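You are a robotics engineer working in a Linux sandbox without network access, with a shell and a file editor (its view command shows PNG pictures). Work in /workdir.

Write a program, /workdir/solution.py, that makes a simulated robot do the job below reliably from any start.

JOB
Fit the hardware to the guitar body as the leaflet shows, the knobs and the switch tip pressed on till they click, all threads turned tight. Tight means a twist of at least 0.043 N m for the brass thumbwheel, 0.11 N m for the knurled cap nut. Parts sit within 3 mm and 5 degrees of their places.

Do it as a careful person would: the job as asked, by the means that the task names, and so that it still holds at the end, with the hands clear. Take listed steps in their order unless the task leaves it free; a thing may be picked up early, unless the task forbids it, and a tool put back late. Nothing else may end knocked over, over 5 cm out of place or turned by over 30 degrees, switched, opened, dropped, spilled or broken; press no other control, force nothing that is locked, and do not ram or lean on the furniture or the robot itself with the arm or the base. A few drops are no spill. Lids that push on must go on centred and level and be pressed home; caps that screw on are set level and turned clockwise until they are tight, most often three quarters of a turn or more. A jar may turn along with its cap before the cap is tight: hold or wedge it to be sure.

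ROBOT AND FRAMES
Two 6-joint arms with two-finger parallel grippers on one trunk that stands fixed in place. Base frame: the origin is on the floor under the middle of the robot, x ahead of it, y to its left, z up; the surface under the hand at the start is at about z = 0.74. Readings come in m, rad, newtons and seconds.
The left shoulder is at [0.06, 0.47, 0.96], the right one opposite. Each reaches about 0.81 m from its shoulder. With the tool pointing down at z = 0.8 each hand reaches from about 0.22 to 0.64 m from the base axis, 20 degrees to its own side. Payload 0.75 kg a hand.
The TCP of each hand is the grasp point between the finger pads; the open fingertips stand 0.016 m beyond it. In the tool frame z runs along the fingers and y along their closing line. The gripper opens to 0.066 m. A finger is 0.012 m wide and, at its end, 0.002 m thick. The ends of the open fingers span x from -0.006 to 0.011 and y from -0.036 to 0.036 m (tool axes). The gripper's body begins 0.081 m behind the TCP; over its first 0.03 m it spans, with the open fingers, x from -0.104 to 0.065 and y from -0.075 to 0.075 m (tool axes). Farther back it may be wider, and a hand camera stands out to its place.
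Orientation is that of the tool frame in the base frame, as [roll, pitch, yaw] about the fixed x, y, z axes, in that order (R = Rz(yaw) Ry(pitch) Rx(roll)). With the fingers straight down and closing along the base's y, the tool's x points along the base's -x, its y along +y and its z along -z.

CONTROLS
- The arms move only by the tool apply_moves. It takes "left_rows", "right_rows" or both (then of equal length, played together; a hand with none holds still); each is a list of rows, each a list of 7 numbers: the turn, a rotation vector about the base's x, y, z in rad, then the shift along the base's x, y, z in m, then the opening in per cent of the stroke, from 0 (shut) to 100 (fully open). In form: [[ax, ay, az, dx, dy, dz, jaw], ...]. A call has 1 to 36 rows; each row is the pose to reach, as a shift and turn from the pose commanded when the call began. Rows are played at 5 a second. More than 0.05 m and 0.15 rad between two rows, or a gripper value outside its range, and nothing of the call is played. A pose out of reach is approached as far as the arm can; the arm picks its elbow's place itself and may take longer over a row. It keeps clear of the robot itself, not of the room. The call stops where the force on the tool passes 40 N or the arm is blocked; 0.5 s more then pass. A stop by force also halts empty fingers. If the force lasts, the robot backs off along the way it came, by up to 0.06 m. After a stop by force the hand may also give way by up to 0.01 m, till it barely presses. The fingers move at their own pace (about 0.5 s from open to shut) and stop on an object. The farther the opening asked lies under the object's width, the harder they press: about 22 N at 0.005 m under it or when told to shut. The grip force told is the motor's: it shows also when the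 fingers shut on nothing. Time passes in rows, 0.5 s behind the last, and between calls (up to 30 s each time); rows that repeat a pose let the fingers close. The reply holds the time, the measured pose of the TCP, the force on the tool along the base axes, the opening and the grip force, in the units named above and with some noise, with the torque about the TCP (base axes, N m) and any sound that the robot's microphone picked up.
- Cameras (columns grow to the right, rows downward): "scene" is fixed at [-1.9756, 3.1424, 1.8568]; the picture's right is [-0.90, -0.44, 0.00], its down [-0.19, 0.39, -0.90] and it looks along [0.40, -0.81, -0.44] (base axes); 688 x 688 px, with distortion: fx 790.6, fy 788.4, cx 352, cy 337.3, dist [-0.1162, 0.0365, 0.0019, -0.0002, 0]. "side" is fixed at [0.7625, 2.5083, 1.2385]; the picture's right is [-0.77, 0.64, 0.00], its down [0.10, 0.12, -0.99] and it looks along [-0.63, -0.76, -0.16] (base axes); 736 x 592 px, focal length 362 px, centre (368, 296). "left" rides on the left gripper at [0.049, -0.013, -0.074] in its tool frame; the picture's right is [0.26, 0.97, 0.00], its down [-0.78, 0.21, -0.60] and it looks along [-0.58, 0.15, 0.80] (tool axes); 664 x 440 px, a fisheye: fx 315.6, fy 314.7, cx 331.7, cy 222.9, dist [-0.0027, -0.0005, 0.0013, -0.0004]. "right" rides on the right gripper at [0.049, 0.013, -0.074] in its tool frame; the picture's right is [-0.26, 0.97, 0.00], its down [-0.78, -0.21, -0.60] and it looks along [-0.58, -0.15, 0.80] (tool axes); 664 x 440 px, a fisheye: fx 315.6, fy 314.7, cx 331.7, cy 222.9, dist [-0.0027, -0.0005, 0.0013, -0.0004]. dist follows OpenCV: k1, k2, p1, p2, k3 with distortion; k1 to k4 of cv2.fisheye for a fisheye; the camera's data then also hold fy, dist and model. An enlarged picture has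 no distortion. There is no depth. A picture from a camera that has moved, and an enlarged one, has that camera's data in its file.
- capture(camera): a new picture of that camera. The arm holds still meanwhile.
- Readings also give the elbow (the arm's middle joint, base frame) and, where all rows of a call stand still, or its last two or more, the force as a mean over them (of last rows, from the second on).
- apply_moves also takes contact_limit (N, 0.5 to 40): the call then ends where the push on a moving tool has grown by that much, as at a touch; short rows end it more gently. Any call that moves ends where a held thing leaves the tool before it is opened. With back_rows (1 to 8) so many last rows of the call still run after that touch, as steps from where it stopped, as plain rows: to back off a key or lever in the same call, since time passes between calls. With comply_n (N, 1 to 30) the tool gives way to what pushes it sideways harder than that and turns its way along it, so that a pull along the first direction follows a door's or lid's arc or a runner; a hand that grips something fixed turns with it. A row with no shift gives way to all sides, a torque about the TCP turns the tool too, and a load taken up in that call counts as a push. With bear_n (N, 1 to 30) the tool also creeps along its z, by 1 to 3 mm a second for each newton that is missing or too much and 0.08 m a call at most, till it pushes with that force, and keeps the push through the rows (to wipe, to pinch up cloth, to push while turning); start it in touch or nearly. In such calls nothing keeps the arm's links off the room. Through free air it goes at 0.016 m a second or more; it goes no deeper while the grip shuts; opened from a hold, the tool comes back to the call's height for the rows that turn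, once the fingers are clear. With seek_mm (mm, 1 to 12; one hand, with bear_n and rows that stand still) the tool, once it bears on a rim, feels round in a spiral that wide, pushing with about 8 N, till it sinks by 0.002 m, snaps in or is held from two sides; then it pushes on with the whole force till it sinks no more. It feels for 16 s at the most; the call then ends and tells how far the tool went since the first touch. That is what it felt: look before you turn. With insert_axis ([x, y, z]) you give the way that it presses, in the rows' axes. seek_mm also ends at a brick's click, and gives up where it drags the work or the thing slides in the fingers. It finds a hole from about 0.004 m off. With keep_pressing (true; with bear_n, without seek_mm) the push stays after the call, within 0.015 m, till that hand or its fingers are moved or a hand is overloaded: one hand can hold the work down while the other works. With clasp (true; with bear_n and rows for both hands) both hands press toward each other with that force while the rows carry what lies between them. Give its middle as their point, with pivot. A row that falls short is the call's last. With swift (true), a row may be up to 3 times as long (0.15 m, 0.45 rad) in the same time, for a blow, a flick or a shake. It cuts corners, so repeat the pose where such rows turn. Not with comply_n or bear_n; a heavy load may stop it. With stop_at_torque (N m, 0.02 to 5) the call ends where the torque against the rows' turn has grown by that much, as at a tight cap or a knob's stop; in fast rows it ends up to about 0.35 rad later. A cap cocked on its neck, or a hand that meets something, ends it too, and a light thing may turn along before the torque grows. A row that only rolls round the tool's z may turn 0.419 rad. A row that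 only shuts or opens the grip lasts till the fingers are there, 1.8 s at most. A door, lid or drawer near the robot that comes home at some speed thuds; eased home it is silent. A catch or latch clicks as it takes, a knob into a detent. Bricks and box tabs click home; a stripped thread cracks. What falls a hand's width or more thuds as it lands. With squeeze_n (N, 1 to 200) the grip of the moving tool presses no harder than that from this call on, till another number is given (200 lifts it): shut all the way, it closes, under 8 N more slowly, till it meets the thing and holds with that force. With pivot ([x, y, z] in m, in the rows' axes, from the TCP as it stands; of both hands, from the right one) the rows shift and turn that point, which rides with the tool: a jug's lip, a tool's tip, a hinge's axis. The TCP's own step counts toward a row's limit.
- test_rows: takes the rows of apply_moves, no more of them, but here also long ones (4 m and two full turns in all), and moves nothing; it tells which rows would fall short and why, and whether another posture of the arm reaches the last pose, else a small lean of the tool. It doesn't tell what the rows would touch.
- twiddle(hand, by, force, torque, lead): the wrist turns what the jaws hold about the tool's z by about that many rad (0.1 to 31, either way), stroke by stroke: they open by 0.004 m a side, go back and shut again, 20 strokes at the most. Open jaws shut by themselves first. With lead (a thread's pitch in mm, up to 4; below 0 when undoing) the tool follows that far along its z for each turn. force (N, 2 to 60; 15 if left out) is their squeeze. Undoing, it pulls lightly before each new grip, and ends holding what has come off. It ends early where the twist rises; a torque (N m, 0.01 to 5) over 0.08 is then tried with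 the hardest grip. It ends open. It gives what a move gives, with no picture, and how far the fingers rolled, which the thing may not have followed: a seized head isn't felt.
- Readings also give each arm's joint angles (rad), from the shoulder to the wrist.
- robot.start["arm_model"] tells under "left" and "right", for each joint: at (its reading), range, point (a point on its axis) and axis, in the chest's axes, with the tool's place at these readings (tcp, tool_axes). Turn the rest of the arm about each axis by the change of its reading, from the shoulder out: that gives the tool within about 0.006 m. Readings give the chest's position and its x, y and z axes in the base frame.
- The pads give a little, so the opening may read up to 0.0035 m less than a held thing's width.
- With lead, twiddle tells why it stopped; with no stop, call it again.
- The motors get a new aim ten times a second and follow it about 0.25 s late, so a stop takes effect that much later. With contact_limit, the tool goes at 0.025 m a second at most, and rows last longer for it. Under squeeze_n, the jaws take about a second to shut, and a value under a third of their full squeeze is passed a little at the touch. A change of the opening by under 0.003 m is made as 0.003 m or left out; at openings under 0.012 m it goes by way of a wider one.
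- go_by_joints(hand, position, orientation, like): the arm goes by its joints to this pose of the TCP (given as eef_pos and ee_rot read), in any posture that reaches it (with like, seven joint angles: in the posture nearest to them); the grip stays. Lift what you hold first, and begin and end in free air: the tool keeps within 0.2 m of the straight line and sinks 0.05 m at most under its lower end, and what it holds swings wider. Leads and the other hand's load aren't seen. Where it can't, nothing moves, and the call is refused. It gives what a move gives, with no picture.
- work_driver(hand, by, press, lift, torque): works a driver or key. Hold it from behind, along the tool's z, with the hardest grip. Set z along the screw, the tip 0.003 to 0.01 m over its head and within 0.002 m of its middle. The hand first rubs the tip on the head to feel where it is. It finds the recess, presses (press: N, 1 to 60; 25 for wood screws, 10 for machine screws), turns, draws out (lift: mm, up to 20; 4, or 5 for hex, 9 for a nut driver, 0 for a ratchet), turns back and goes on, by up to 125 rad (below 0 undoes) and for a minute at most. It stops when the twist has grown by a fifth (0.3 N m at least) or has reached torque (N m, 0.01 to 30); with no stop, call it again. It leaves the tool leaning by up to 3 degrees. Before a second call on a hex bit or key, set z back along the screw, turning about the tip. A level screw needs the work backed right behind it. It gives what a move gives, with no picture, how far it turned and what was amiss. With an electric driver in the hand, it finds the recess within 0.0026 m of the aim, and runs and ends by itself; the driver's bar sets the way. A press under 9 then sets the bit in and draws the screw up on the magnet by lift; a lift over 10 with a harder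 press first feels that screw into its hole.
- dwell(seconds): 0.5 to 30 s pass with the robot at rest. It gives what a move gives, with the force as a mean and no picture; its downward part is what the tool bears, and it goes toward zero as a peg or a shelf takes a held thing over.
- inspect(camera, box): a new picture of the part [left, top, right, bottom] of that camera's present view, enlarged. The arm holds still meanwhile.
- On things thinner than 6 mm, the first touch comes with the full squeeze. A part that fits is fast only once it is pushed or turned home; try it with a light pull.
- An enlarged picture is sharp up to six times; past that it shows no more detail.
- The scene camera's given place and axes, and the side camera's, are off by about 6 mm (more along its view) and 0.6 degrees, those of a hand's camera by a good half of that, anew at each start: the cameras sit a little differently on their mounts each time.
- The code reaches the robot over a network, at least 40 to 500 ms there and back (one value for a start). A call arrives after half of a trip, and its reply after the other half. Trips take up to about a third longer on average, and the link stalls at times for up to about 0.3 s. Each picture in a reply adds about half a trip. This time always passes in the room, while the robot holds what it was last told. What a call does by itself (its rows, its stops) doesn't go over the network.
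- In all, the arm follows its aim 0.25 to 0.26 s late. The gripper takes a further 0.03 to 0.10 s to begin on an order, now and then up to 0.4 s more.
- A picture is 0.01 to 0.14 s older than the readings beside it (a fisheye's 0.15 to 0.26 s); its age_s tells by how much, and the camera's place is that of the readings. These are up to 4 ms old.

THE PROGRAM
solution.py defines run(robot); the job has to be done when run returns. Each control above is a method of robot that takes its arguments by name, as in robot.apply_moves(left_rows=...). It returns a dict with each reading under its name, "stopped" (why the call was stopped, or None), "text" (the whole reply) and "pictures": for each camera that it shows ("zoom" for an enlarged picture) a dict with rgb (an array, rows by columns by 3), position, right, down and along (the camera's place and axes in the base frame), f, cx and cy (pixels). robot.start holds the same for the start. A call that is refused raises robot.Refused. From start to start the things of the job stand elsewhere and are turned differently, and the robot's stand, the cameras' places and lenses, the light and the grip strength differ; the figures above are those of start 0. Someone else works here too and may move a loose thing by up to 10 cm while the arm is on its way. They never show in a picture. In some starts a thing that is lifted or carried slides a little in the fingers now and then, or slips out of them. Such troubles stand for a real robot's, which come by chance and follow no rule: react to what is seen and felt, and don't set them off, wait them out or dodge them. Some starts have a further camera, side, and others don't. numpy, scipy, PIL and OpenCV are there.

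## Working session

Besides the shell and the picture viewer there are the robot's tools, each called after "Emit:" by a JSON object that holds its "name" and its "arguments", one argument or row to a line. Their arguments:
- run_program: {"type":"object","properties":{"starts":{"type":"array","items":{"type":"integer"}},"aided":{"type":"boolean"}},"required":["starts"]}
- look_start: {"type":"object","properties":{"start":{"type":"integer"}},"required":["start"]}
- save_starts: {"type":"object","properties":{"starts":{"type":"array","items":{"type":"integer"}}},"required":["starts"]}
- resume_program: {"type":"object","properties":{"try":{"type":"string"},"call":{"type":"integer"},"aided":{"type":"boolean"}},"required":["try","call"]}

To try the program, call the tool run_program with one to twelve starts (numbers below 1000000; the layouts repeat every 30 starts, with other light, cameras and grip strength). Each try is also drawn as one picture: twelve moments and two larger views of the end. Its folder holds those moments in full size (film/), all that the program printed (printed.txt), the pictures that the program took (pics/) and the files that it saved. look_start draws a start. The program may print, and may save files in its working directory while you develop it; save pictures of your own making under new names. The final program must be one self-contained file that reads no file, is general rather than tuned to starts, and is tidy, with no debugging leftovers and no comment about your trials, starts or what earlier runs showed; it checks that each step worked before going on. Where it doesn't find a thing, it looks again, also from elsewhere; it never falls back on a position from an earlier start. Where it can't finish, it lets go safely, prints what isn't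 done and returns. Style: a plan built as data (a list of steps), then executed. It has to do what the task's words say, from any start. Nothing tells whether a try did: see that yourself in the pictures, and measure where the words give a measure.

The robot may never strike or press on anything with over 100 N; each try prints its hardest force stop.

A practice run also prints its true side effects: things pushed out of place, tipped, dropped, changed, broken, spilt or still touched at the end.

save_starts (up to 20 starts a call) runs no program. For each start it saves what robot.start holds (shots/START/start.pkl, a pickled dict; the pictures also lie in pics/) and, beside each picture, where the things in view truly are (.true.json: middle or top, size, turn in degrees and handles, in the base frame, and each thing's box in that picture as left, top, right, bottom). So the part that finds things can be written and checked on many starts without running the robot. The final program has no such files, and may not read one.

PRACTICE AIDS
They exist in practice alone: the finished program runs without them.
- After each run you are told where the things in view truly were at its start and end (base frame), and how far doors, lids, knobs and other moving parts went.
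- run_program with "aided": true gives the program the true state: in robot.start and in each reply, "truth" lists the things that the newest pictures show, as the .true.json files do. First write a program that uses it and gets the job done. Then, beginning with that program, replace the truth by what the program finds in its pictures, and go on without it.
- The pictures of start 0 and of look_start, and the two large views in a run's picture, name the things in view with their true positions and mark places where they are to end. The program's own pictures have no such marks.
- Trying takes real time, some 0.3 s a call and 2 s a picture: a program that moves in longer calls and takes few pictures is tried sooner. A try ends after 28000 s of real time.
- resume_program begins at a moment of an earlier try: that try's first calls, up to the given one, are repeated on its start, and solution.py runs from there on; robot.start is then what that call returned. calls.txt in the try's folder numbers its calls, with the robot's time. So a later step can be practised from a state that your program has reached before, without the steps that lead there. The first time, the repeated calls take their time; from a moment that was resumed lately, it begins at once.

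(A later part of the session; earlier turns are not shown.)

```bash
cd /workdir; cat src/50_arm.py src/20_hand.py
```

```text
# ---------------------------------------------------------------- moving an arm

STROKE = 66 * MM
UPPER_ARM, FOREARM, WRIST_LENGTH = 0.306, 0.3, 0.2
LOWEST_ELBOW = 0.053
JOINT_MARGIN = np.array([0.1, 0.015, 0.1, 0.1, 0.1, 0.1])
TRAVEL_WRIST_Z = 1.09
FRICTION_LAG = np.array([4.8, 12.8, 7.0, 2.2, 1.6, 5.2]) * 1e-3
STIFFNESS = np.array([50, 265, 225, 20, 50, 10])     # of the joints, in N m for each rad
READY_JOINTS = np.array([0.0, 0.3, 1.4, 0.0, 1.4, 0.0])


def rows_between(start, end):
    """Poses from one command to the next in steps that a row may take."""
    step = difference(end, start)
    only_rolls = norm(step[:3]) < 0.2 * MM and angle_between(start[:3, 2], end[:3, 2]) < 0.002
    count = int(max(norm(step[:3]) / 0.048, norm(step[3:]) / (0.41 if only_rolls else 0.145))) + 1
    return [nudged(start, step * (i + 1) / count) for i in range(count)]


class Arm:
    """One arm. Its poses are true ones, as far as the learnt joint errors tell them."""

    def __init__(self, robot, side):
        self.robot, self.side = robot, side
        self.mirror = 1 if side == "right" else -1
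        start = robot.start
        self.chain = Chain(start["arm_model"][side],
                           pose(start["chest position"], np.transpose(start["chest axes"])))
        self.errors = np.array([0, 5, -17, 0, 0, 0, 0, 0, 0]) * 1e-3
        self.bias = np.zeros(6)
        self.jaw = STROKE
        self.command, self.held, self.cloth = None, None, None
        self.off_walls = lambda tool: tool
        self.heard = ""
        self.note(start)
        data = start["pictures"][side]
        self.lens = Lens(data)
        camera = pose(data["position"], from_axes(data["right"], data["down"], data["along"]))
        self.mount = inverse(self.reading) @ camera

    def note(self, reply):
        """Take in the readings of a reply."""
        def read(name):
            return np.array(reply[f"{self.side}_{name}"], float)
        self.reply = reply
        self.reading = pose(read("eef_pos"), Rotation.from_euler("xyz", read("ee_rot")).as_matrix())
        self.joints = self.chain.solve(self.reading, read("joint angles")[MOVING_JOINTS])[0]
        self.width, self.force = float(read("gripper_width")), read("ft_force")
        self.heard += "".join(line for line in reply["text"].splitlines() if "heard" in line)
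        return reply

    @property
    def clicked(self):
        return "snap" in self.heard or "click" in self.heard

    def tool_with(self, errors):
        return pose(errors[6:]) @ self.chain.forward(self.joints + errors[:6])

    @property
    def tool(self):
        return self.tool_with(self.errors)

    @property
    def camera(self):
        return self.tool @ self.mount

    @property
    def shoulder(self):
        return self.chain.shoulder + self.errors[6:]

    def bearing(self, place):
        """The azimuth of a place from the shoulder."""
        return float(np.arctan2(*(place[:2] - self.shoulder[:2])[::-1]))

    def spare_reach(self, target):
        """How much farther out the wrist could go than a pose needs it to."""
        wrist = carry(target, -WRIST_LENGTH * Z) - self.shoulder
        elbow = max(LOWEST_ELBOW, wrist[2] * UPPER_ARM / (UPPER_ARM + FOREARM))
        spans = np.array([UPPER_ARM, FOREARM]) ** 2 - np.array([elbow, wrist[2] - elbow]) ** 2
        return np.sqrt(np.maximum(spans, 0)).sum() - norm(wrist[:2])

    def reaches(self, target, spare=0.0):
        """Whether the arm gets down to a pose with some reach and travel of each joint to spare."""
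        high = self.joints_for(self.above(target)) if self.spare_reach(target) > spare else None
        low = None if high is None else self.joints_for(target, high)
        return low is not None and self.chain.allows(np.array([high, low]), JOINT_MARGIN)

    def fingertips_at(self, place, azimuth):
        """The most upright pose with reach to spare that has the fingertips at a place."""
        tools = [leaning(place, lean * DEG, azimuth) @ pose((-4 * MM, 0, -FINGER_TIP))
                 for lean in (0, 10, 20, 30)]
        return next((tool for tool in tools if self.reaches(tool, 15 * MM)), tools[-1])

    def drawn_in(self, target, spare=3 * MM):
        """A pose moved level toward the shoulder as far as it lies out of reach."""
        wrist = carry(target, -WRIST_LENGTH * Z) - self.shoulder
        return pose(unit(wrist * (1, 1, 0)) * min(0, self.spare_reach(target) - spare)) @ target

    def above(self, target):
        """The pose over a target from which the hand can swing about without touching anything."""
        lift = TRAVEL_WRIST_Z - carry(target, -WRIST_LENGTH * Z)[2]
        return self.drawn_in(self.off_walls(self.drawn_in(raised(target, max(0, lift)))))

    def joints_for(self, target, near=None):
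        """The joint readings at which the tool is at the target, or None if it is out of reach.

        Of the wrist's two postures it takes the one nearer to the given readings."""
        if self.spare_reach(target) < -2 * MM:
            return None
        rough = self.seed(target) if near is None else near + self.errors[:6]
        joints, miss = self.chain.solve(pose(-self.errors[6:]) @ target, rough)
        if abs(wrap(joints[3] - rough[3])) > np.pi / 2:
            joints[3:] = joints[3] + np.pi, -joints[4], joints[5] + np.pi
        middle = np.zeros(6) if near is None else rough
        return middle + wrap(joints - middle) - self.errors[:6] if miss < 1e-4 else None

    def seed(self, target):
        """Rough joint angles for a pose, with the elbow up and the wrist not flipped."""
        wrist = carry(target, -WRIST_LENGTH * Z) - self.chain.shoulder
        joints = READY_JOINTS.copy()
        joints[0] = np.arctan2(wrist[1], wrist[0])
        joints[5] = np.clip(wrap(joints[0] - np.arctan2(-target[0, 1], target[1, 1])), -3, 3)
        return joints

    def sag(self, joints):
        """How far gravity bends each joint away from its command."""
        tool, axes, points = self.chain.links(joints)
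        elbow, wrist, hand = ((np.cross(place - points, -Z) * axes).sum(1)
                              for place in (points[2], points[4], carry(tool, -0.09 * Z)))
        return np.array([0, 6 + 59 * elbow[1] - 33 * wrist[1] + 36 * hand[1],
                         43 * wrist[2] - 4 * hand[2] - 0.8, 95 * hand[3], 64 * hand[4], 0]) * 1e-3

    def aim(self, joints, direction):
        """The command that brings the joints to these readings when they come in a direction."""
        return self.chain.forward(joints - self.sag(joints) - self.bias + FRICTION_LAG * direction)

    def jump(self, target):
        """Go to a pose by the joints. This also makes the commanded pose known again."""
        joints = self.joints_for(target)
        if joints is None:
            raise Trouble(f"the {self.side} hand can't reach a pose")
        joints = np.clip(joints, *(self.chain.limits + (0.02, -0.02)).T)
        self.bias[:] = 0
        command = self.aim(joints, np.clip((joints - self.joints) / 0.004, -1, 1))
        try:
            self.note(self.robot.go_by_joints(
                hand=self.side, position=command[:3, 3].tolist(),
                orientation=Rotation.from_matrix(command[:3, :3]).as_euler("xyz").tolist(),
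                like=np.insert(joints, 2, 0.0).tolist()))
            self.command = None if self.reply["stopped"] else command
            self.check_hold()
        except self.robot.Refused:
            count = int(abs(joints - self.joints).max() / 0.1) + 1
            self.play([self.aim(between, 0) for between in np.linspace(self.joints, joints, count + 1)[1:]])
        if self.reply["stopped"]:
            raise Trouble(f"the {self.side} hand was stopped on its way")

    def play(self, commands, **options):
        """Play commanded poses as rows, in as many calls as that takes."""
        if self.command is None:
            self.command = self.aim(self.joints, 0)
        commands = [row for pair in zip([self.command] + commands, commands) for row in rows_between(*pair)]
        for first in range(0, len(commands), 36):
            part = commands[first:first + 36]
            steps = [difference(command, self.command) for command in part]
            rows = [[*map(float, step[3:]), *map(float, step[:3]), 100 * self.jaw / STROKE]
                    for step in steps]
            self.note(self.robot.apply_moves(**{f"{self.side}_rows": rows}, **options))
            self.command = None if self.reply["stopped"] else part[-1]
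            self.check_hold()
            if self.reply["stopped"]:
                break
        return self.reply

    def check_hold(self):
        if self.held and self.width < self.held.kind.least_width - 6 * MM:
            name, self.held = self.held.kind.name, None
            raise Trouble(f"the {name} slipped out of the fingers")

    def follow(self, targets, hold=1, keen=None, roughly=False, press=0.0, **options):
        """Pass through poses, a row each, making up for sag and friction, and pressing down with a force.

        Friction is made up for in full where a joint turns by keen or more in a row. Going roughly,
        the wrist's joints turn evenly through its stretched pose, where they would else whirl round."""
        joints = [self.joints]
        for target in [self.drawn_in(target, -1 * MM) for target in targets[:-1]] + targets[-1:]:
            joints.append(self.joints_for(target, joints[-1]))
            if joints[-1] is None:
                raise Trouble(f"the {self.side} hand can't follow a way")
        joints = np.array(joints)
        if roughly and (abs(joints[:, 4]).min() < 0.15 or np.ptp(joints[:, 3]) > 0.6):
            direct = self.joints_for(targets[-1], self.joints)
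            end = joints[-1] if direct is None else direct
            joints[:, 3:] = np.linspace(self.joints[3:], end[3:], len(joints))
        if roughly:
            joints[1:, 3:] = np.clip(joints[1:, 3:], *self.chain.limits[3:].T)
        if not self.chain.allows(joints[1:], -0.03):
            raise Trouble(f"a joint of the {self.side} arm is at its end")
        directions = np.clip(np.diff(joints, axis=0) / (keen or 0.002 / len(targets)), -1, 1)
        strain = -press * self.chain.jacobian(joints[-1])[2] / STIFFNESS
        commands = [self.aim(*pair) for pair in zip(joints[1:] + strain, directions)]
        self.play(commands + commands[-1:] * hold, **options)

    def move(self, target, step=25 * MM, hold=1, **options):
        """Go straight to a pose. Returns what is still missing."""
        start = self.tool
        way = difference(target, start)
        count = int(max(norm(way[:3]) / step, norm(way[3:]) / (4 * step))) + 1
        self.follow([nudged(start, way * (i + 1) / count) for i in range(count)], hold, **options)
        return difference(target, self.tool)

    def travel(self, target):
        """Go to a pose in free air: straight if it is near, else over the top of everything."""
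        way = difference(target, self.tool)
        if norm(way[:2]) > 0.03 or norm(way[3:]) > 0.3:
            self.rise()
            self.jump(self.above(target))
        if norm(difference(target, self.tool)[:3]) > 8 * MM:
            self.move(target, roughly=True)
        else:
            self.rest()

    def rise(self):
        if self.above(self.tool)[2, 3] > self.tool[2, 3] + 12 * MM:
            self.move(self.above(self.tool), 35 * MM, hold=0, roughly=True)

    def stands_on_something(self, miss):
        """Whether the hand, which misses its target by a step, is held up from below."""
        return miss[2] < -1.2 * MM and self.force[2] > 7

    def settle(self, target, sideways=1 * MM, height=1.5 * MM, step=12 * MM, tries=7):
        """Move to a pose in free air and repeat that until the readings agree with it or it is blocked."""
        for leniency in 1.2 ** np.arange(tries):
            miss = self.move(target, step)
            if self.reply["stopped"] or miss[2] < -9 * MM or self.stands_on_something(miss):
                break
            self.bias += 0.3 * np.clip(self.joints - self.joints_for(target, self.joints), -0.01, 0.01)
            if norm(miss[:2]) < leniency * sideways and abs(miss[2]) < leniency * height:
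                break
        return miss

    def grip(self, width, rows=4, **options):
        """Set the opening while the arm rests in the middle of its friction."""
        self.jaw = width
        return self.play([self.aim(self.joints, 0)] * rows, **options)

    def holds_fast(self):
        """Whether the held part resists a light pull."""
        height = self.tool[2, 3]
        self.move(raised(self.tool, 5.5 * MM), 3 * MM)
        return self.tool[2, 3] - height < 2.3 * MM

    def rest(self, seconds=0.5):
        return self.note(self.robot.dwell(seconds=seconds))

    def look(self, points=None):
        """A picture from the hand's camera, enlarged to the given points if there are any."""
        if points is None:
            data = self.robot.capture(camera=self.side)["pictures"][self.side]
        else:
            pixels = self.lens.pixels(carry(inverse(self.camera), points))
            half = np.clip(np.ptp(pixels, axis=0).max() / 2 + 6, 50, 219)
            middle = np.clip((pixels.min(0) + pixels.max(0)) / 2, half, self.lens.size - half)
            box = [int(v) for v in np.r_[middle - half, middle + half]]
            data = self.robot.inspect(camera=self.side, box=box)["pictures"]["zoom"]
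        return self.picture(data)

    def picture(self, data):
        fingers = [carry(inverse(self.mount), solid) for solid in finger_solids(self.width)]
        return Picture(data, self.camera, fingers, self.cloth)


# ---------------------------------------------------------------- the hand and its camera

FINGER_TIP, PAD_X = 15 * MM, 3 * MM
FINGER_SOLIDS = [np.array(corners) * MM for corners in (
    [(-1, 0, 15), (9, 0, 15), (9, 2, 15), (-30, 8, -58), (-30, 16, -58), (16, 17, -22),
     (21, 4, -38), (21, 24, -42)],
    [(27, 5, -45), (27, 26, -45), (27, 5, -57), (27, 28, -59), (15, 5, -64), (15, 36, -64),
     (-30, 8, -66), (-30, 36, -66), (21, 4, -38), (21, 24, -40)])]


def finger_solids(width):
    """Convex pieces of both fingers in the tool frame."""
    return [(solid + Y * width / 2) * (1, side, 1) for side in (1, -1) for solid in FINGER_SOLIDS]


def finger_points(width):
    """Points all over both fingers in the tool frame."""
    up, across, out, side = np.meshgrid(np.r_[0:40:4, 40:81:8], np.linspace(0, 1, 5), (0, 0.5, 1), (1, -1))
    x = -1 - 0.4 * up + across * (10 + 0.6 * up)
    return np.stack([x, side * (width / 2 / MM + out * (2 + 0.4 * up)), 15 - up], -1).reshape(-1, 3) * MM


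BODY_POINTS = np.vstack(
    [np.stack(np.meshgrid(np.linspace(-104, 65, 12), np.linspace(-75, 75, 11), -81), -1).reshape(-1, 3),
     circle((49, 0, -68), 22, around(10))]
    + [circle((0, 0, z), 60, around(16)) for z in (-130, -170, -210, -240)]) * MM


def leaning(place, lean, azimuth, heel=0.0):
    """A tool pose whose fingers point forward along an azimuth by the lean, and to its left by the heel."""
    return pose(place, turn(Z * azimuth) @ turn(X * heel) @ turn(-Y * lean) @ DOWN)


def finger_edges(width):
    """The finger edges that stand out against the table in the hand's camera."""
    dim = (-0.3, -1, 0)
    out = NO_EDGES
    for side in (1, -1):
        def at(x, y, z):
            return x * MM, side * (y * MM + width / 2), z * MM
        out += line_edges(at(-0.99, 0, 14.49), at(-13.94, 3.64, -21), -X, 10, dim, 0.05)
        out += line_edges(at(-0.99, 0, 14.49), at(8.9, 0, 14.55), Z, 6, dim, 0.2)
        out += line_edges(at(8.9, 2.02, 14.55), at(14.5, 14.8, -13.9), (1, side, 0), 10, dim, 0.06)
    return out


def calibrate_mount(picture, mount, width):
    """The camera's true place on the hand, from where the fingers appear in its picture."""
    edges = finger_edges(width)
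    seen = edges.seen_from(inverse(mount))
    _, _, normals = project_edges(picture, seen)
    grid = np.arange(-10, 11) * MM
    shifts = np.stack(np.meshgrid(grid, grid, grid), -1).reshape(-1, 3)
    spots = picture.pixels((seen.points[:, None] + shifts).reshape(-1, 3)).reshape(len(normals), -1, 2)
    smooth = cv2.GaussianBlur(picture.image[..., 1], (0, 0), 2)
    slope = (picture.colours(spots + normals[:, None], smooth)
             - picture.colours(spots - normals[:, None], smooth)) / 2
    start = pose(shifts[np.minimum(abs(slope), 5).sum(0).argmax()]) @ inverse(mount)
    fit = fit_edges(picture, lambda frame: edges, start, inverse(mount),
                    spread_of(3 * MM, 0.35 * DEG), (4, 2, 2), faint=3.0)
    return inverse(fit.frame)
```

```bash
cd /workdir; for r in 004_start0 011_start0 020_start9 023_start1 023_start4 023_start5 024_start33 024_start39 025_start9; do echo == $r; grep -iE "[^w]heel" runs/$r/printed.txt | head -8; done; ls dev; ls runs/023_start1; grep -n "heel" dev/*.py | head -20
```

```text
== 004_start0
== 011_start0
== 020_start9
== 023_start1
== 023_start4
== 023_start5
== 024_start33
== 024_start39
== 025_start9
base.py
e1.py
e2.py
e3.py
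e4.py
e5.py
e6.py
e7.py
e9.py
fake.py
full.py
rec.py
replay.py
util.py
vis.py
x.py
calls.txt
film
film.png
log.pkl
out.txt
pics
printed.txt
solution.py
state0.pkl
state1.pkl
state2.pkl
dev/e3.py:9:    a.move(raised(a.tool,.05)); say(a,'lifted'); a.look(carry(a.tool@held,.02*np.r_[np.eye(3),-np.eye(3)])); print(truth(robot,'brass thumbwheel',a.tool[:3,3]),(a.tool@held)[:3,3]*1000)
dev/e3.py:14:    a.settle(target(G,.005),sideways=.7*MM); a.look(carry(a.tool@held,.025*np.r_[np.eye(3),-np.eye(3)])); print(truth(robot,'brass thumbwheel',a.tool[:3,3]))
dev/e3.py:17:    a.look(carry(a.tool@held,.025*np.r_[np.eye(3),-np.eye(3)])); print(truth(robot,'brass thumbwheel',a.tool[:3,3]))
dev/e3.py:20:        a.look(carry(a.tool@held,.025*np.r_[np.eye(3),-np.eye(3)])); print(truth(robot,'brass thumbwheel',a.tool[:3,3]))
dev/e4.py:22:        a.look(carry(G,pin.place+.02*CUBE)); print(brief(truth(robot,'brass thumbwheel',a.tool[:3,3])))
dev/e5.py:39:    if k in(0,1,2): screwtest(robot,a,tr,'brass thumbwheel',flat_pose(.493,-.351,.756,.3),.7575,.019,'near post',k,.003)
dev/e6.py:90:        a.jump(pose([.42,-.35,.98],DOWN)); a.look(); t=truth(robot,'brass thumbwheel',np.array([.4,-.3,.75]))
dev/e6.py:91:        curve(robot,a,tr,'brass thumbwheel',flat_pose(*t['centre'][:2],.756,.3),.7575,.019,'far post',.014,.05)
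dev/e7.py:2:WIDTH={'brass thumbwheel':.019,'knurled cap nut':.018,'control knob':.023,'switch tip':.011,'bridge':.014,'stop tailpiece':.018,'black pickup':.035,'cream pickup':.035}
dev/fake.py:6:KN={'brass thumbwheel':WHEEL,'knurled cap nut':NUT,'control knob':KNOB,'switch tip':TIP,'bridge':BRIDGE,'stop tailpiece':TAILPIECE,'cream pickup':CREAM_PICKUP,'black pickup':BLACK_PICKUP}
dev/full.py:5:_NAMES={'thumbwheel':'brass thumbwheel','cap nut':'knurled cap nut','knob':'control knob','tailpiece':'stop tailpiece'}
dev/full.py:119:    global righting_heels
dev/full.py:120:    old=righting_heels
dev/full.py:121:    righting_heels=lambda held: [(h,.025) for h in (np.array([66,62,-66,-62,0])*DEG if held.frame[2,2]<-.5 else -np.copysign([50,46,0],held.frame[1,2])*DEG)]
dev/full.py:128:    finally: righting_heels=old
```

```bash
cd /workdir; cat src/65_scene.py src/10_picture.py
```

```text
# ---------------------------------------------------------------- what lies where

PEGS = np.array([(x, y, 0) for x in (-45, 0, 45) for y in (-30, 0, 30) if x or y]) * MM
PEG_RADIUS, PEG_HEIGHT = 7 * MM, 6 * MM
# How high a foreign thing is taken to be: the deck between the arms, their feet, or else a wall.
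WALL_Z = 2.0
FOREIGN_Z = np.where(GRID_X > 0.22, WALL_Z, np.where(abs(GRID_Y) < 0.35, 0.845, 1.04))
TABLE_MIDDLE = np.array([0.45, 0, TABLE_Z])
HAND_RADIUS = 0.14


def inward(tool):
    return unit((TABLE_MIDDLE - tool[:3, 3]) * (1, 1, 0))


def cylinder(foot, radius, height):
    return np.vstack([circle(foot + Z * z, radius, around(12)) for z in (0, height)])


class Scene:
    """The guitar with its fitted parts, the peg board, the loose parts and what else is in the way."""

    def __init__(self, tracker):
        self.tracker = tracker
        self.board = None
        self.loose = []
        self.missing = None     # a kind of part that is being searched for high and low
        self.foreign = np.zeros(GRID_X.shape, bool)
        self.leeway = np.ones(GRID_X.shape)     # each cell's distance from the walls

    @property
    def guitar(self):
        return self.tracker.guitar

    def off_walls(self, tool):
        """A tool pose moved away from the walls until the hand can turn about there."""
        leeway = self.leeway[cells_of(carry(tool, [0 * Z, -WRIST_LENGTH * Z]))].min()
        return pose(inward(tool) * max(0, HAND_RADIUS - leeway)) @ tool

    def floor(self):
        """The height at each cell of what a part would rest on."""
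        floor = np.full(GRID_X.shape, TABLE_Z)
        if self.board is not None:
            floor[footprint(placed(BOARD_OUTLINE, self.board))] = TABLE_Z + BOARD_HEIGHT
        floor[footprint(placed(BODY_OUTLINE, self.guitar))] = TABLE_Z + BODY_HEIGHT
        return floor - self.cavities(-2 * MM) * CAVITY_DEPTH

    def cavities(self, margin):
        return np.any([footprint(placed(place[:2] + (CAVITY_HALF + margin) * CORNERS, self.guitar))
                       for place in CAVITIES.values()], 0)

    def pegs(self):
        return [] if self.board is None else list(carry(raised(self.board, BOARD_HEIGHT), PEGS))

    def fixtures(self):
        """Convex solids of all that stands on the guitar."""
        solids = [cylinder(pin.place, pin.base_radius, pin.base_height) for pin in PINS.values()]
        solids += [solid for pin in PINS.values() for solid in pin_solids(pin)]
        solids += [part.envelope for part in self.tracker.fitted]
        return [carry(self.guitar, solid) for solid in solids]

    def heights(self, without=None):
        """The height at each cell of the highest thing there."""
        heights = self.floor()
        solids = [part.envelope for part in self.loose if part is not without] + self.fixtures()
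        solids += [cylinder(peg, PEG_RADIUS, PEG_HEIGHT) for peg in self.pegs()]
        for solid in sorted(solids, key=lambda solid: solid[:, 2].max()):
            painted(heights, shadow(solid), solid[:, 2].max())
        return np.maximum(heights, self.foreign * FOREIGN_Z)

    def floors_at(self, part):
        """The heights that a part near this place may rest on, the likeliest first."""
        floor = self.floor()
        under = footprint(shadow(part.solid), 2 * MM)
        floors = [floor[cells_of(part.middle)], *np.unique(floor[under])]
        for peg in self.pegs():
            if norm((peg - part.middle)[:2]) < PEG_RADIUS + part.kind.half_length:
                floors.insert(0 if part.kind is WHEEL else len(floors), peg[2] + PEG_HEIGHT)
        props = [solid for solid in self.fixtures() if (footprint(shadow(solid)) & under).any()]
        floors += [solid[:, 2].max() for solid in props[:1]]
        foot = part.solid[:, 2].min()
        if foot > floors[0] + 3 * MM and min(abs(foot - floors)) > 1.5 * MM:
            floors.insert(0, foot)
        return list(dict.fromkeys(floors))

    def in_fitted(self, part):
        """Whether a part would lie within one that is fitted already."""
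        solids = [carry(self.guitar, fitted.solid) for fitted in self.tracker.fitted]
        return any(part.middle[2] < solid[:, 2].max() and footprint(shadow(solid))[cells_of(part.middle)]
                   for solid in solids)

    def enter(self, part):
        """Note a loose part, instead of those that were thought to lie where it does."""
        under = footprint(shadow(part.solid), 2 * MM)
        self.loose = [other for other in self.loose if not under[cells_of(other.middle)]] + [part]

    def strike(self, part):
        self.loose = [other for other in self.loose if other is not part]

    def forget(self, place):
        """Strike out the loose parts at a place."""
        self.loose = [part for part in self.loose if norm((part.middle - place)[:2]) > 12 * MM]

    def plain_cells(self, rim, gap):
        """Cells off the guitar's glossy rim, by one margin, and away from what stands on it, by another."""
        body = footprint(placed(BODY_OUTLINE, self.guitar))
        plain = IN_ZONE & ~(body & (grown(np.uint8(~body), rim) > 0))
        for solid in self.fixtures():
            plain &= ~footprint(shadow(solid), gap)
        return plain & (grown(np.uint8(self.foreign), 8 * MM) == 0)

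    def parts_on(self, chart):
        """The loose parts that a chart shows, big ones first, and faint signs of a kind that is missing."""
        floor, found, taken = self.floor(), [], np.zeros(GRID_X.shape, bool)
        plain, fitted = self.plain_cells(18 * MM, 9 * MM), [part.kind for part in self.tracker.fitted]
        for kinds in LOOKALIKES:
            kinds = [kind for kind in kinds if fitted.count(kind) < kind.count]
            free = self.plain_cells(3 * MM, 3 * MM) if self.missing in kinds else plain
            if any("black" in kind.colours for kind in kinds):
                free = free & ~self.cavities(12 * MM)
            for part in chart.parts(kinds, floor, free & ~taken):
                if self.missing in kinds and not (part.kind is self.missing and plain[cells_of(part.middle)]):
                    part = Part(self.missing, part.frame, 0.6 * part.merit)
                found.append(part)
                taken |= hidden_by(part)
        return found

    def update(self, pictures, complete=False):
        """Take in wide pictures. Complete ones show the whole table."""
        body = footprint(placed(BODY_OUTLINE, self.guitar))
        chart = Chart(pictures, body)
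        for merit, x, y, yaw in chart.matches({"board": 1}, BOARD_OUTLINE, around(120)[:60],
                                              IN_ZONE & ~body, 2 * MM, 2, 0.9)[:1]:
            if merit > 0.7:
                self.board = flat_pose(x, y, TABLE_Z, yaw)
        if complete:
            self.foreign = chart.foreign(grown(np.uint8(self.floor() > TABLE_Z), 20 * MM) > 0)
            self.leeway = CELL * cv2.distanceTransform(
                np.uint8(self.foreign * FOREIGN_Z < WALL_Z), cv2.DIST_L2, 5)
        found = self.parts_on(chart)
        unseen = grown(np.uint8(~chart.seen), 8 * MM)

        def near(old, new, share):
            return norm((old.middle - new.middle)[:2]) < share * old.kind.half_length + 5 * MM

        def best_known(new):
            same = [old for old in self.loose if old.kind is new.kind and near(old, new, 0.5)]
            return max([new] + same, key=lambda part: part.merit + 0.3 * (part.tilt > 50 * DEG))

        self.loose = [best_known(new) for new in found] + [
            old for old in self.loose
            if unseen[cells_of(old.middle)] and not any(near(old, new, 1) for new in found)]


# ---------------------------------------------------------------- pictures and edge fitting

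class Lens:
    """A pinhole or fisheye projection between camera coordinates and pixels."""

    def __init__(self, data):
        self.focal = np.array([data["f"], data.get("fy", data["f"])], float)
        self.centre = np.array([data["cx"], data["cy"]], float) - 0.5
        self.fisheye = np.array(data["dist"][:4]) if data.get("model") == "fisheye" else None
        self.size = np.array(data["rgb"].shape[1::-1])

    def bend(self, angle):
        return 1 + angle ** 2 * np.polyval(self.fisheye[::-1], angle ** 2)

    def pixels(self, points):
        points = np.atleast_2d(points)
        if self.fisheye is None:
            scale = 1 / np.maximum(points[:, 2], 1e-4)
        else:
            radius = np.maximum(np.hypot(points[:, 0], points[:, 1]), 1e-9)
            angle = np.arctan2(radius, points[:, 2])
            scale = angle * self.bend(angle) / radius
        return points[:, :2] * scale[:, None] * self.focal + self.centre

    def rays(self, pixels):
        flat = (np.atleast_2d(pixels) - self.centre) / self.focal
        if self.fisheye is None:
            return unit(np.c_[flat, np.ones(len(flat))])
        radius = np.maximum(np.hypot(*flat.T), 1e-9)
        angle = radius / self.bend(radius / self.bend(radius))
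        return np.c_[flat * (np.sin(angle) / radius)[:, None], np.cos(angle)]

    def shows(self, pixels, margin=4):
        return ((pixels > margin) & (pixels < self.size - 1 - margin)).all(1)


class Picture(Lens):
    """A picture with the place of its camera and the solids (camera frame) that block its view."""

    def __init__(self, data, camera=None, blockers=(), cloth=None):
        super().__init__(data)
        self.image = np.asarray(data["rgb"], np.float32)[..., :3]
        self.camera = camera
        self.blockers = list(blockers)
        self.cloth = cloth
        self.zoom = self.focal[0] / 315

    def colours(self, pixels, image=None):
        pixels = pixels.astype(np.float32)
        return cv2.remap(self.image if image is None else image, pixels[..., 0], pixels[..., 1],
                         cv2.INTER_LINEAR, borderMode=cv2.BORDER_REPLICATE)

    def blocked(self, points, margin=0.012):
        out = points[:, 2] < 0.01
        for solid in self.blockers:
            out |= behind(points, solid, margin)
        return out

    def sight(self, points):
        """Which points of the room are in clear view, and their pixels."""
        points = carry(inverse(self.camera), points)
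        pixels = self.pixels(points)
        seen = self.shows(pixels) & (unit(points)[:, 2] > 0.5)
        seen[seen] = ~self.blocked(points[seen], 0.03)
        return seen, pixels


def outline_of(points):
    """Indices, in order, of the camera-frame points that make the outline of their convex hull."""
    flat = points[:, :2] / np.maximum(points[:, 2:], 1e-3)
    return cv2.convexHull((flat * 1000).astype(np.float32), returnPoints=False).ravel()


def behind(points, solid, margin):
    """Which points appear inside a convex solid's outline, widened by an angle."""
    corners = solid[outline_of(solid)]
    walls = unit(np.cross(corners, np.roll(corners, -1, 0)))
    walls *= np.sign(walls @ corners.mean(0))[:, None]
    return (unit(points) @ walls.T).min(1) > -margin


@dataclass
class Edges:
    """Points on edges, with the direction of each edge, its outer side and the colour inside it.

    A colour of zero stands for any contrast."""
    points: np.ndarray
    along: np.ndarray
    outward: np.ndarray
    colour: np.ndarray

    def __add__(self, other):
        return Edges(*(np.vstack(pair) for pair in zip(vars(self).values(), vars(other).values())))

    def only(self, keep):
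        return Edges(*(column[keep] for column in vars(self).values()))

    def seen_from(self, frame):
        rotation = frame[:3, :3].T
        return Edges(carry(frame, self.points), self.along @ rotation, self.outward @ rotation,
                     self.colour)


ANY = (0, 0, 0)
BRIGHT = (0, 0.2, 0.8)
DARK = (-0.7, -0.3, 0)
GOLD = (0, 1, -0.6)
NO_EDGES = Edges(*np.zeros((4, 0, 3)))


def line_edges(start, end, outward, count, colour, spare=0.08):
    start, end = np.asarray(start, float), np.asarray(end, float)
    points = start + np.linspace(spare, 1 - spare, count)[:, None] * (end - start)
    return Edges(points, *(np.tile(np.asarray(v, float), (count, 1))
                           for v in (unit(end - start), outward, colour)))


def ring_edges(centre, radius, angles, colour):
    outward = circle((0, 0, 0), 1, angles)
    return Edges(circle(centre, radius, angles), np.cross(Z, outward), outward,
                 np.tile(np.asarray(colour, float), (len(angles), 1)))


def silhouette_edges(solid, frame, count, colour):
    """The outline of a convex solid whose pose in the camera frame is given."""
    seen = carry(frame, solid)
    order = outline_of(seen)
    order = np.r_[order, order[0]]
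    run = np.r_[0, np.cumsum(np.linalg.norm(np.diff(unit(seen[order]), axis=0), axis=1))]
    spots = (np.arange(count) + 0.5) / count * run[-1]
    side = np.searchsorted(run, spots) - 1
    share = (spots - run[side]) / (run[side + 1] - run[side])
    start, end = solid[order[side]], solid[order[side + 1]]
    points = start + share[:, None] * (end - start)
    outward = unit(np.cross(end - start, points - inverse(frame)[:3, 3]))
    outward *= np.sign(((points - solid.mean(0)) * outward).sum(1))[:, None]
    return Edges(points, unit(end - start), outward, np.tile(np.asarray(colour, float), (count, 1)))


def project_edges(picture, edges):
    """Of camera-frame edges: which are in view, their pixels and their outward picture normals."""
    pixels = picture.pixels(edges.points)
    along = unit(picture.pixels(edges.points + 1e-4 * edges.along) - pixels)
    normals = np.c_[along[:, 1], -along[:, 0]]
    outward = picture.pixels(edges.points + 1e-4 * edges.outward) - pixels
    normals[(outward * normals).sum(1) < 0] *= -1
    keep = picture.shows(pixels) & ~picture.blocked(edges.points)
    return keep, pixels, normals


def edge_response(slopes, colour):
    """How strongly colour slopes (outward; edge, sample, channel) look like the wanted edges."""
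    signed = -np.einsum("nsc,nc->ns", slopes, colour)
    free = ~colour.any(1)
    return np.where(free[:, None], np.linalg.norm(slopes, axis=2) / 1.7, signed)


def find_edges(picture, pixels, normals, colour, reach):
    """The offset along each normal of the best edge within reach, and its strength."""
    blur = max(1.0, picture.zoom / 4)
    half = int(np.ceil(reach + 3 * blur))
    steps = np.arange(-half, half + 1.0)
    sideways = np.c_[-normals[:, 1], normals[:, 0]]
    profile = sum(picture.colours((pixels + side * sideways)[:, None]
                                  + steps[:, None] * normals[:, None]) for side in (-1, 0, 1)) / 3
    response = edge_response(gaussian_filter1d(profile, blur, axis=1, order=1, mode="nearest"), colour)
    response *= blur
    middle = response[:, 1:-1]
    peak = (middle >= response[:, 2:]) & (middle > response[:, :-2]) & (abs(steps[1:-1]) <= reach)
    merit = peak * np.sqrt(np.maximum(middle, 0)) * np.exp(-0.7 * (steps[1:-1] / reach) ** 2)
    best, row = merit.argmax(1) + 1, np.arange(len(pixels))
    before, top, after = (response[row, best + k] for k in (-1, 0, 1))
    fine = 0.5 * (before - after) / np.minimum(before - 2 * top + after, -1e-6)
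    return steps[best] + np.clip(fine, -1, 1), np.where(merit.max(1) > 0, top, 0)


def best_shift(picture, edges, span, clip=10.0):
    """The turn of the view, within an angle, that best lays camera-frame edges on the picture."""
    keep, pixels, normals = project_edges(picture, edges)
    if keep.sum() < 6:
        return np.eye(3), -np.inf
    pixels, normals, colour = pixels[keep], normals[keep], edges.colour[keep]
    reach = span * picture.focal[0]
    blur = max(1.0, reach / 22)
    smooth = cv2.GaussianBlur(picture.image, (0, 0), blur)
    grid = np.linspace(-reach, reach, 2 * int(reach / blur) + 1)
    shifts = np.stack(np.meshgrid(grid, grid), -1).reshape(-1, 2)
    spots = pixels[:, None] + shifts
    slopes = (picture.colours(spots + blur * normals[:, None], smooth)
              - picture.colours(spots - blur * normals[:, None], smooth)) / 2
    merit = np.clip(edge_response(slopes, colour), -0.3 * clip, clip).mean(0)
    middle = pixels.mean(0)
    return (turn_onto(picture.rays(middle)[0], picture.rays(middle + shifts[merit.argmax()])[0]),
            float(merit.max()))


@dataclass
class Fit:
    """A fitted pose (camera frame), the picture's information on it, and the edge points found or not."""
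    frame: np.ndarray
    information: np.ndarray
    matched: int
    missed: int

    @property
    def share(self):
        return self.matched / max(1, self.matched + self.missed)


def fit_edges(picture, edges_at, start, expected, spread, reaches, faint=4.0):
    """Fit a pose in the camera frame to the picture's edges.

    edges_at(frame) gives the thing's edges in its own frame; expected and spread are the mean and
    covariance (of a nudge) known beforehand; reaches are the search widths in unenlarged pixels."""
    prior = np.linalg.inv(spread)
    frame, information, close = start, np.zeros((6, 6)), np.zeros(0, bool)
    grain = 0.3 * max(1.0, picture.zoom / 2)
    for reach in reaches:
        edges = edges_at(frame)
        keep, pixels, normals = project_edges(picture, edges.seen_from(frame))
        if keep.sum() < 4:
            return Fit(frame, np.zeros((6, 6)), 0, 0)
        edges, pixels, normals = edges.only(keep), pixels[keep], normals[keep]
        reach = max(2.0, reach * picture.zoom)
        offset, strength = find_edges(picture, pixels, normals, edges.colour, reach)
        found = pixels + offset[:, None] * normals
        trust = np.clip(strength / faint - 0.5, 0, 1)

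        def misses(trial):
            return ((picture.pixels(carry(trial, edges.points)) - found) * normals).sum(1)

        for _ in range(3):
            miss = misses(frame)
            slope = np.stack([misses(nudged(frame, 1e-6 * e)) - miss for e in np.eye(6)], 1) / 1e-6
            weight = trust / (1 + (miss / max(1.3 * grain, 0.2 * reach)) ** 2) / (2 * grain) ** 2
            information = slope.T @ (slope * weight[:, None])
            pull = slope.T @ (weight * miss) + prior @ difference(frame, expected)
            frame = nudged(frame, -np.linalg.solve(information + prior, pull))
        close = (trust > 0.3) & (abs(misses(frame)) < 3.5 * grain)
    return Fit(frame, information, int(close.sum()), int((~close).sum()))


def spread_of(shift, tilt, axes=None):
    """Covariance of a nudge from its standard deviations along and about the given axes."""
    spread = np.diag(np.r_[np.broadcast_to(shift, 3), np.broadcast_to(tilt, 3)] ** 2)
    both = np.kron(np.eye(2), np.eye(3) if axes is None else axes[:3, :3])
    return both @ spread @ both.T


def lock_on(picture, edges_at, guess, expected, spread, span, good=0.8):
    """Fit a pose from a guess that may be turned by up to the span and somewhat off in distance."""
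    middle = carry(guess, edges_at(guess).points.mean(0))
    trials = []
    for roll in np.linspace(-span, span, 2 * int(span / (2.5 * DEG)) + 1) if span > 2.5 * DEG else [0.0]:
        for scale in (-0.3 * span, 0, 0.3 * span) if span > 2.5 * DEG else [0.0]:
            frame = pose(middle * scale, turn(unit(middle) * roll)) @ guess
            swing, merit = best_shift(picture, edges_at(frame).seen_from(frame), span)
            trials.append((merit, pose(rotation=swing) @ frame))
    best = None
    for _, frame in sorted(trials, key=lambda trial: -trial[0])[:4]:
        fit = fit_edges(picture, edges_at, frame, expected, spread, (5, 4, 3, 2, 1.5, 1, 0.7))
        if best is None or fit.matched > best.matched:
            best = fit
        if best.share > good:
            break
    return best
```

```bash
cd /workdir; sed -n 100,175p dev/full.py; for r in 020_start9 023_start1 023_start4 023_start5 024_start33 024_start39 025_start9 023_start2 023_start3 023_start6 024_start31 024_start35 024_start36 024_start41; do echo == $r; grep -iE "bridge|tailpiece" runs/$r/printed.txt | cut -c1-170 | head -24; done
```

```text
      scene=dict(board=b.scene.board,foreign=b.scene.foreign,leeway=b.scene.leeway),bench={k:getattr(b,k) for k in('failed_grasps','false_parts','kept_clear')}),open(f'state{i}.pkl','wb'))
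def _restore(robot,path):
    s=_pk.load(open(path,'rb')); now=robot.start; S=_pk.loads(_pk.dumps(s['start']))
    for p in S['pictures'].values(): p['rgb']=np.zeros((440,664,3))
    robot.start=S; b=_Bench(robot); _S['start']=s['start']; _S['base']=s['call']
    for k,d in s['arms'].items(): b.arms[k].__dict__.update(d); b.arms[k].note(now); b.arms[k].heard=''
    b.arm=b.arms.get(s['arm']); b.tracker.__dict__.update(s['tr']); b.scene.__dict__.update(s['scene']); b.__dict__.update(s['bench'])
    b.tracker.fitted=[_lp(p) for p in s['fitted']]; b.scene.loose=[_lp(p) for p in s['loose']]
    return b
_Bench=Bench; _run=run; _carry_out=carry_out; _ALL=list(PLAN)
def carry_out(bench,step):
    i=[s is step for s in _ALL].index(True); _save(bench,i); _S['depth']=0; _log('==== STEP',i,step.title); _S['robot'].flush()
    _S['fault']=FAULTS and step.kind and FAULTS[_S['ticket']%len(FAULTS)][i-2]
    n=UPSETS and step.kind and UPSETS[_S['ticket']%len(UPSETS)][i-2]
    if n and n.isdigit():
        try: _upset(bench,step,int(n))
        except Trouble as e: _log('UPSET failed',e)
    return _carry_out(bench,step)
def _upset(b,step,n):
    global righting_heels
    old=righting_heels
    righting_heels=lambda held: [(h,.025) for h in (np.array([66,62,-66,-62,0])*DEG if held.frame[2,2]<-.5 else -np.copysign([50,46,0],held.frame[1,2])*DEG)]
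    _log('UPSET',n)
    try:
        for k in range(n):
            part=b.find(step.kind,lambda p:None)
            if step.kind is WHEEL and k==0: part=part.turned_over(); b.scene.enter(part)
            b.restage(part)
    finally: righting_heels=old
    b.scene.loose=[p for p in b.scene.loose if p.kind is not step.kind]; b.scene.update(b.survey()); _log('UPSET over')
UPSETS=''
FAULTS=''
def _fault(mode):
    if _S.get('fault')==mode: _S['fault']=None; return True
def _inject(name,mode,act,first=False):
    old=_G[name]
    def new(b,step):
        if first and _fault(mode): raise Trouble('F'+mode)
        r=old(b,step)
        if _fault(mode): act(b); raise Trouble('F'+mode)
        return r
    _G[name]=new
def _drop(b):
    a=b.arm; a.held=None; a.grip(a.width+12*MM,4)
_inject('insert','A',lambda b:b.let_go()); _inject('start_thread','A',lambda b:b.let_go()); _inject('line_up','B',_drop); _inject('fetch','C',None,True)
def run(robot):
    global Bench, PLAN, print
    robot=_S['robot']=Recorder(robot); _S['out']=open('out.txt','w',buffering=1); _S['start']=robot.log[0][2]
    import builtins; said=[]; _S['ticket']=(FAULTS or UPSETS) and ticket(BATCH); print0=builtins.print(_S['ticket'],end=' ')
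    def print(*a,**k):
        if k: return builtins.print(*a,**k)
        _log('PRINT',*a); said.append(' '.join(map(str,a))[-60:] if a[-1][-4:-1]!=': F' else a[-1][-2:])
        if a[0]=='done:': said.pop()
        if a[0]=='NOT done:': said[-1]='NOT'
    def Bench(r):
        _S['bench']=_restore(r,RESUME[0]) if RESUME else _Bench(r); return _S['bench']
    PLAN=[_ALL[i] for i in STEPS] if STEPS else _ALL[int(RESUME[0].split('state')[-1][:-4]):] if RESUME else _ALL
    t0=_time.process_time()
    try: _run(robot)
    except Exception:
        _tb.print_exc(file=_S['out']); said.append('CRASH '+_tb.format_exc()[-250:])
    finally: robot.flush()
    builtins.print('; '.join(s for s in said if not s.startswith(('done','NOT')))[:300]+' | left %d'%sum(s.startswith('NOT') for s in said) or 'all done','| cpu %.0f rss %d'%(_time.process_time()-t0,__import__('resource').getrusage(0).ru_maxrss/1000))
def ticket(name):
    for i in range(99):
        try: _os.mkdir(f'/tmp/ticket_{name}_{i}'); return i
        except FileExistsError: pass
def overtighten(bench,step):
    arm=bench.arm; axis=carry(bench.tracker.guitar,np.r_[step.seat[:2,3],step.fingertips+FINGER_TIP]); arm.jaw=2*step.kind.half_width+11*MM
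    arm.move(leaning(axis,0,arm.bearing(axis)),10*MM); roll(arm,arm.joints,-1.5,.4)
    tool=pose(axis,turn_onto(arm.tool[:3,2],-Z)@arm.tool[:3,:3]); arm.settle(tool,.7*MM,1*MM); q=arm.joints_for(tool,arm.joints); arm.jaw=0; arm.heard=''
    arm.play([arm.aim(q,0)]*4); v=0
    for k in range(26):
        if k%3==0: arm.look(); _log('OT truth',_truth(step.kind.name,axis))
        v+=.04 if k<12 else .15
        arm.play([arm.aim(q+np.eye(6)[5]*v,0)]*3); _log('OT cmd %.2f at %.3f Tz %.3f'%(v,arm.joints[5]-q[5],arm.reply['right_torque'][2]),_arm(arm))
== 020_start9
== 023_start1
== 023_start4
== 023_start5
== 024_start33
== 024_start39
== 025_start9
3 onto the far post: the thumbwheel slipped out of the fingers; thumbwheel onto the far post: the thumbwheel is not home; onto the far post: the thumbwheel slipped out of
== 023_start2
3 FC; FA; FB; FC; tailpiece onto the studs: the tailpiece can't be picked up; tailpiece onto the studs: the tailpiece can't be picked up; tailpiece onto the studs: the ta
== 023_start3
1 FA; FB; FC; bridge onto the posts: the bridge can't be picked up; bridge onto the posts: the bridge can't be picked up; bridge onto the posts: the bridge can't be picke
== 023_start6
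0 FC; FA; FB; bridge onto the posts: the bridge can't be picked up; bridge onto the posts: the bridge can't be picked up; bridge onto the posts: the bridge can't be picke
== 024_start31
== 024_start35
1 ar body within reach: the cap nut slipped out of the fingers; FB; bridge onto the posts: the bridge slipped out of the fingers; FB; FB; FB; am pickup into the neck cavi
== 024_start36
== 024_start41
```

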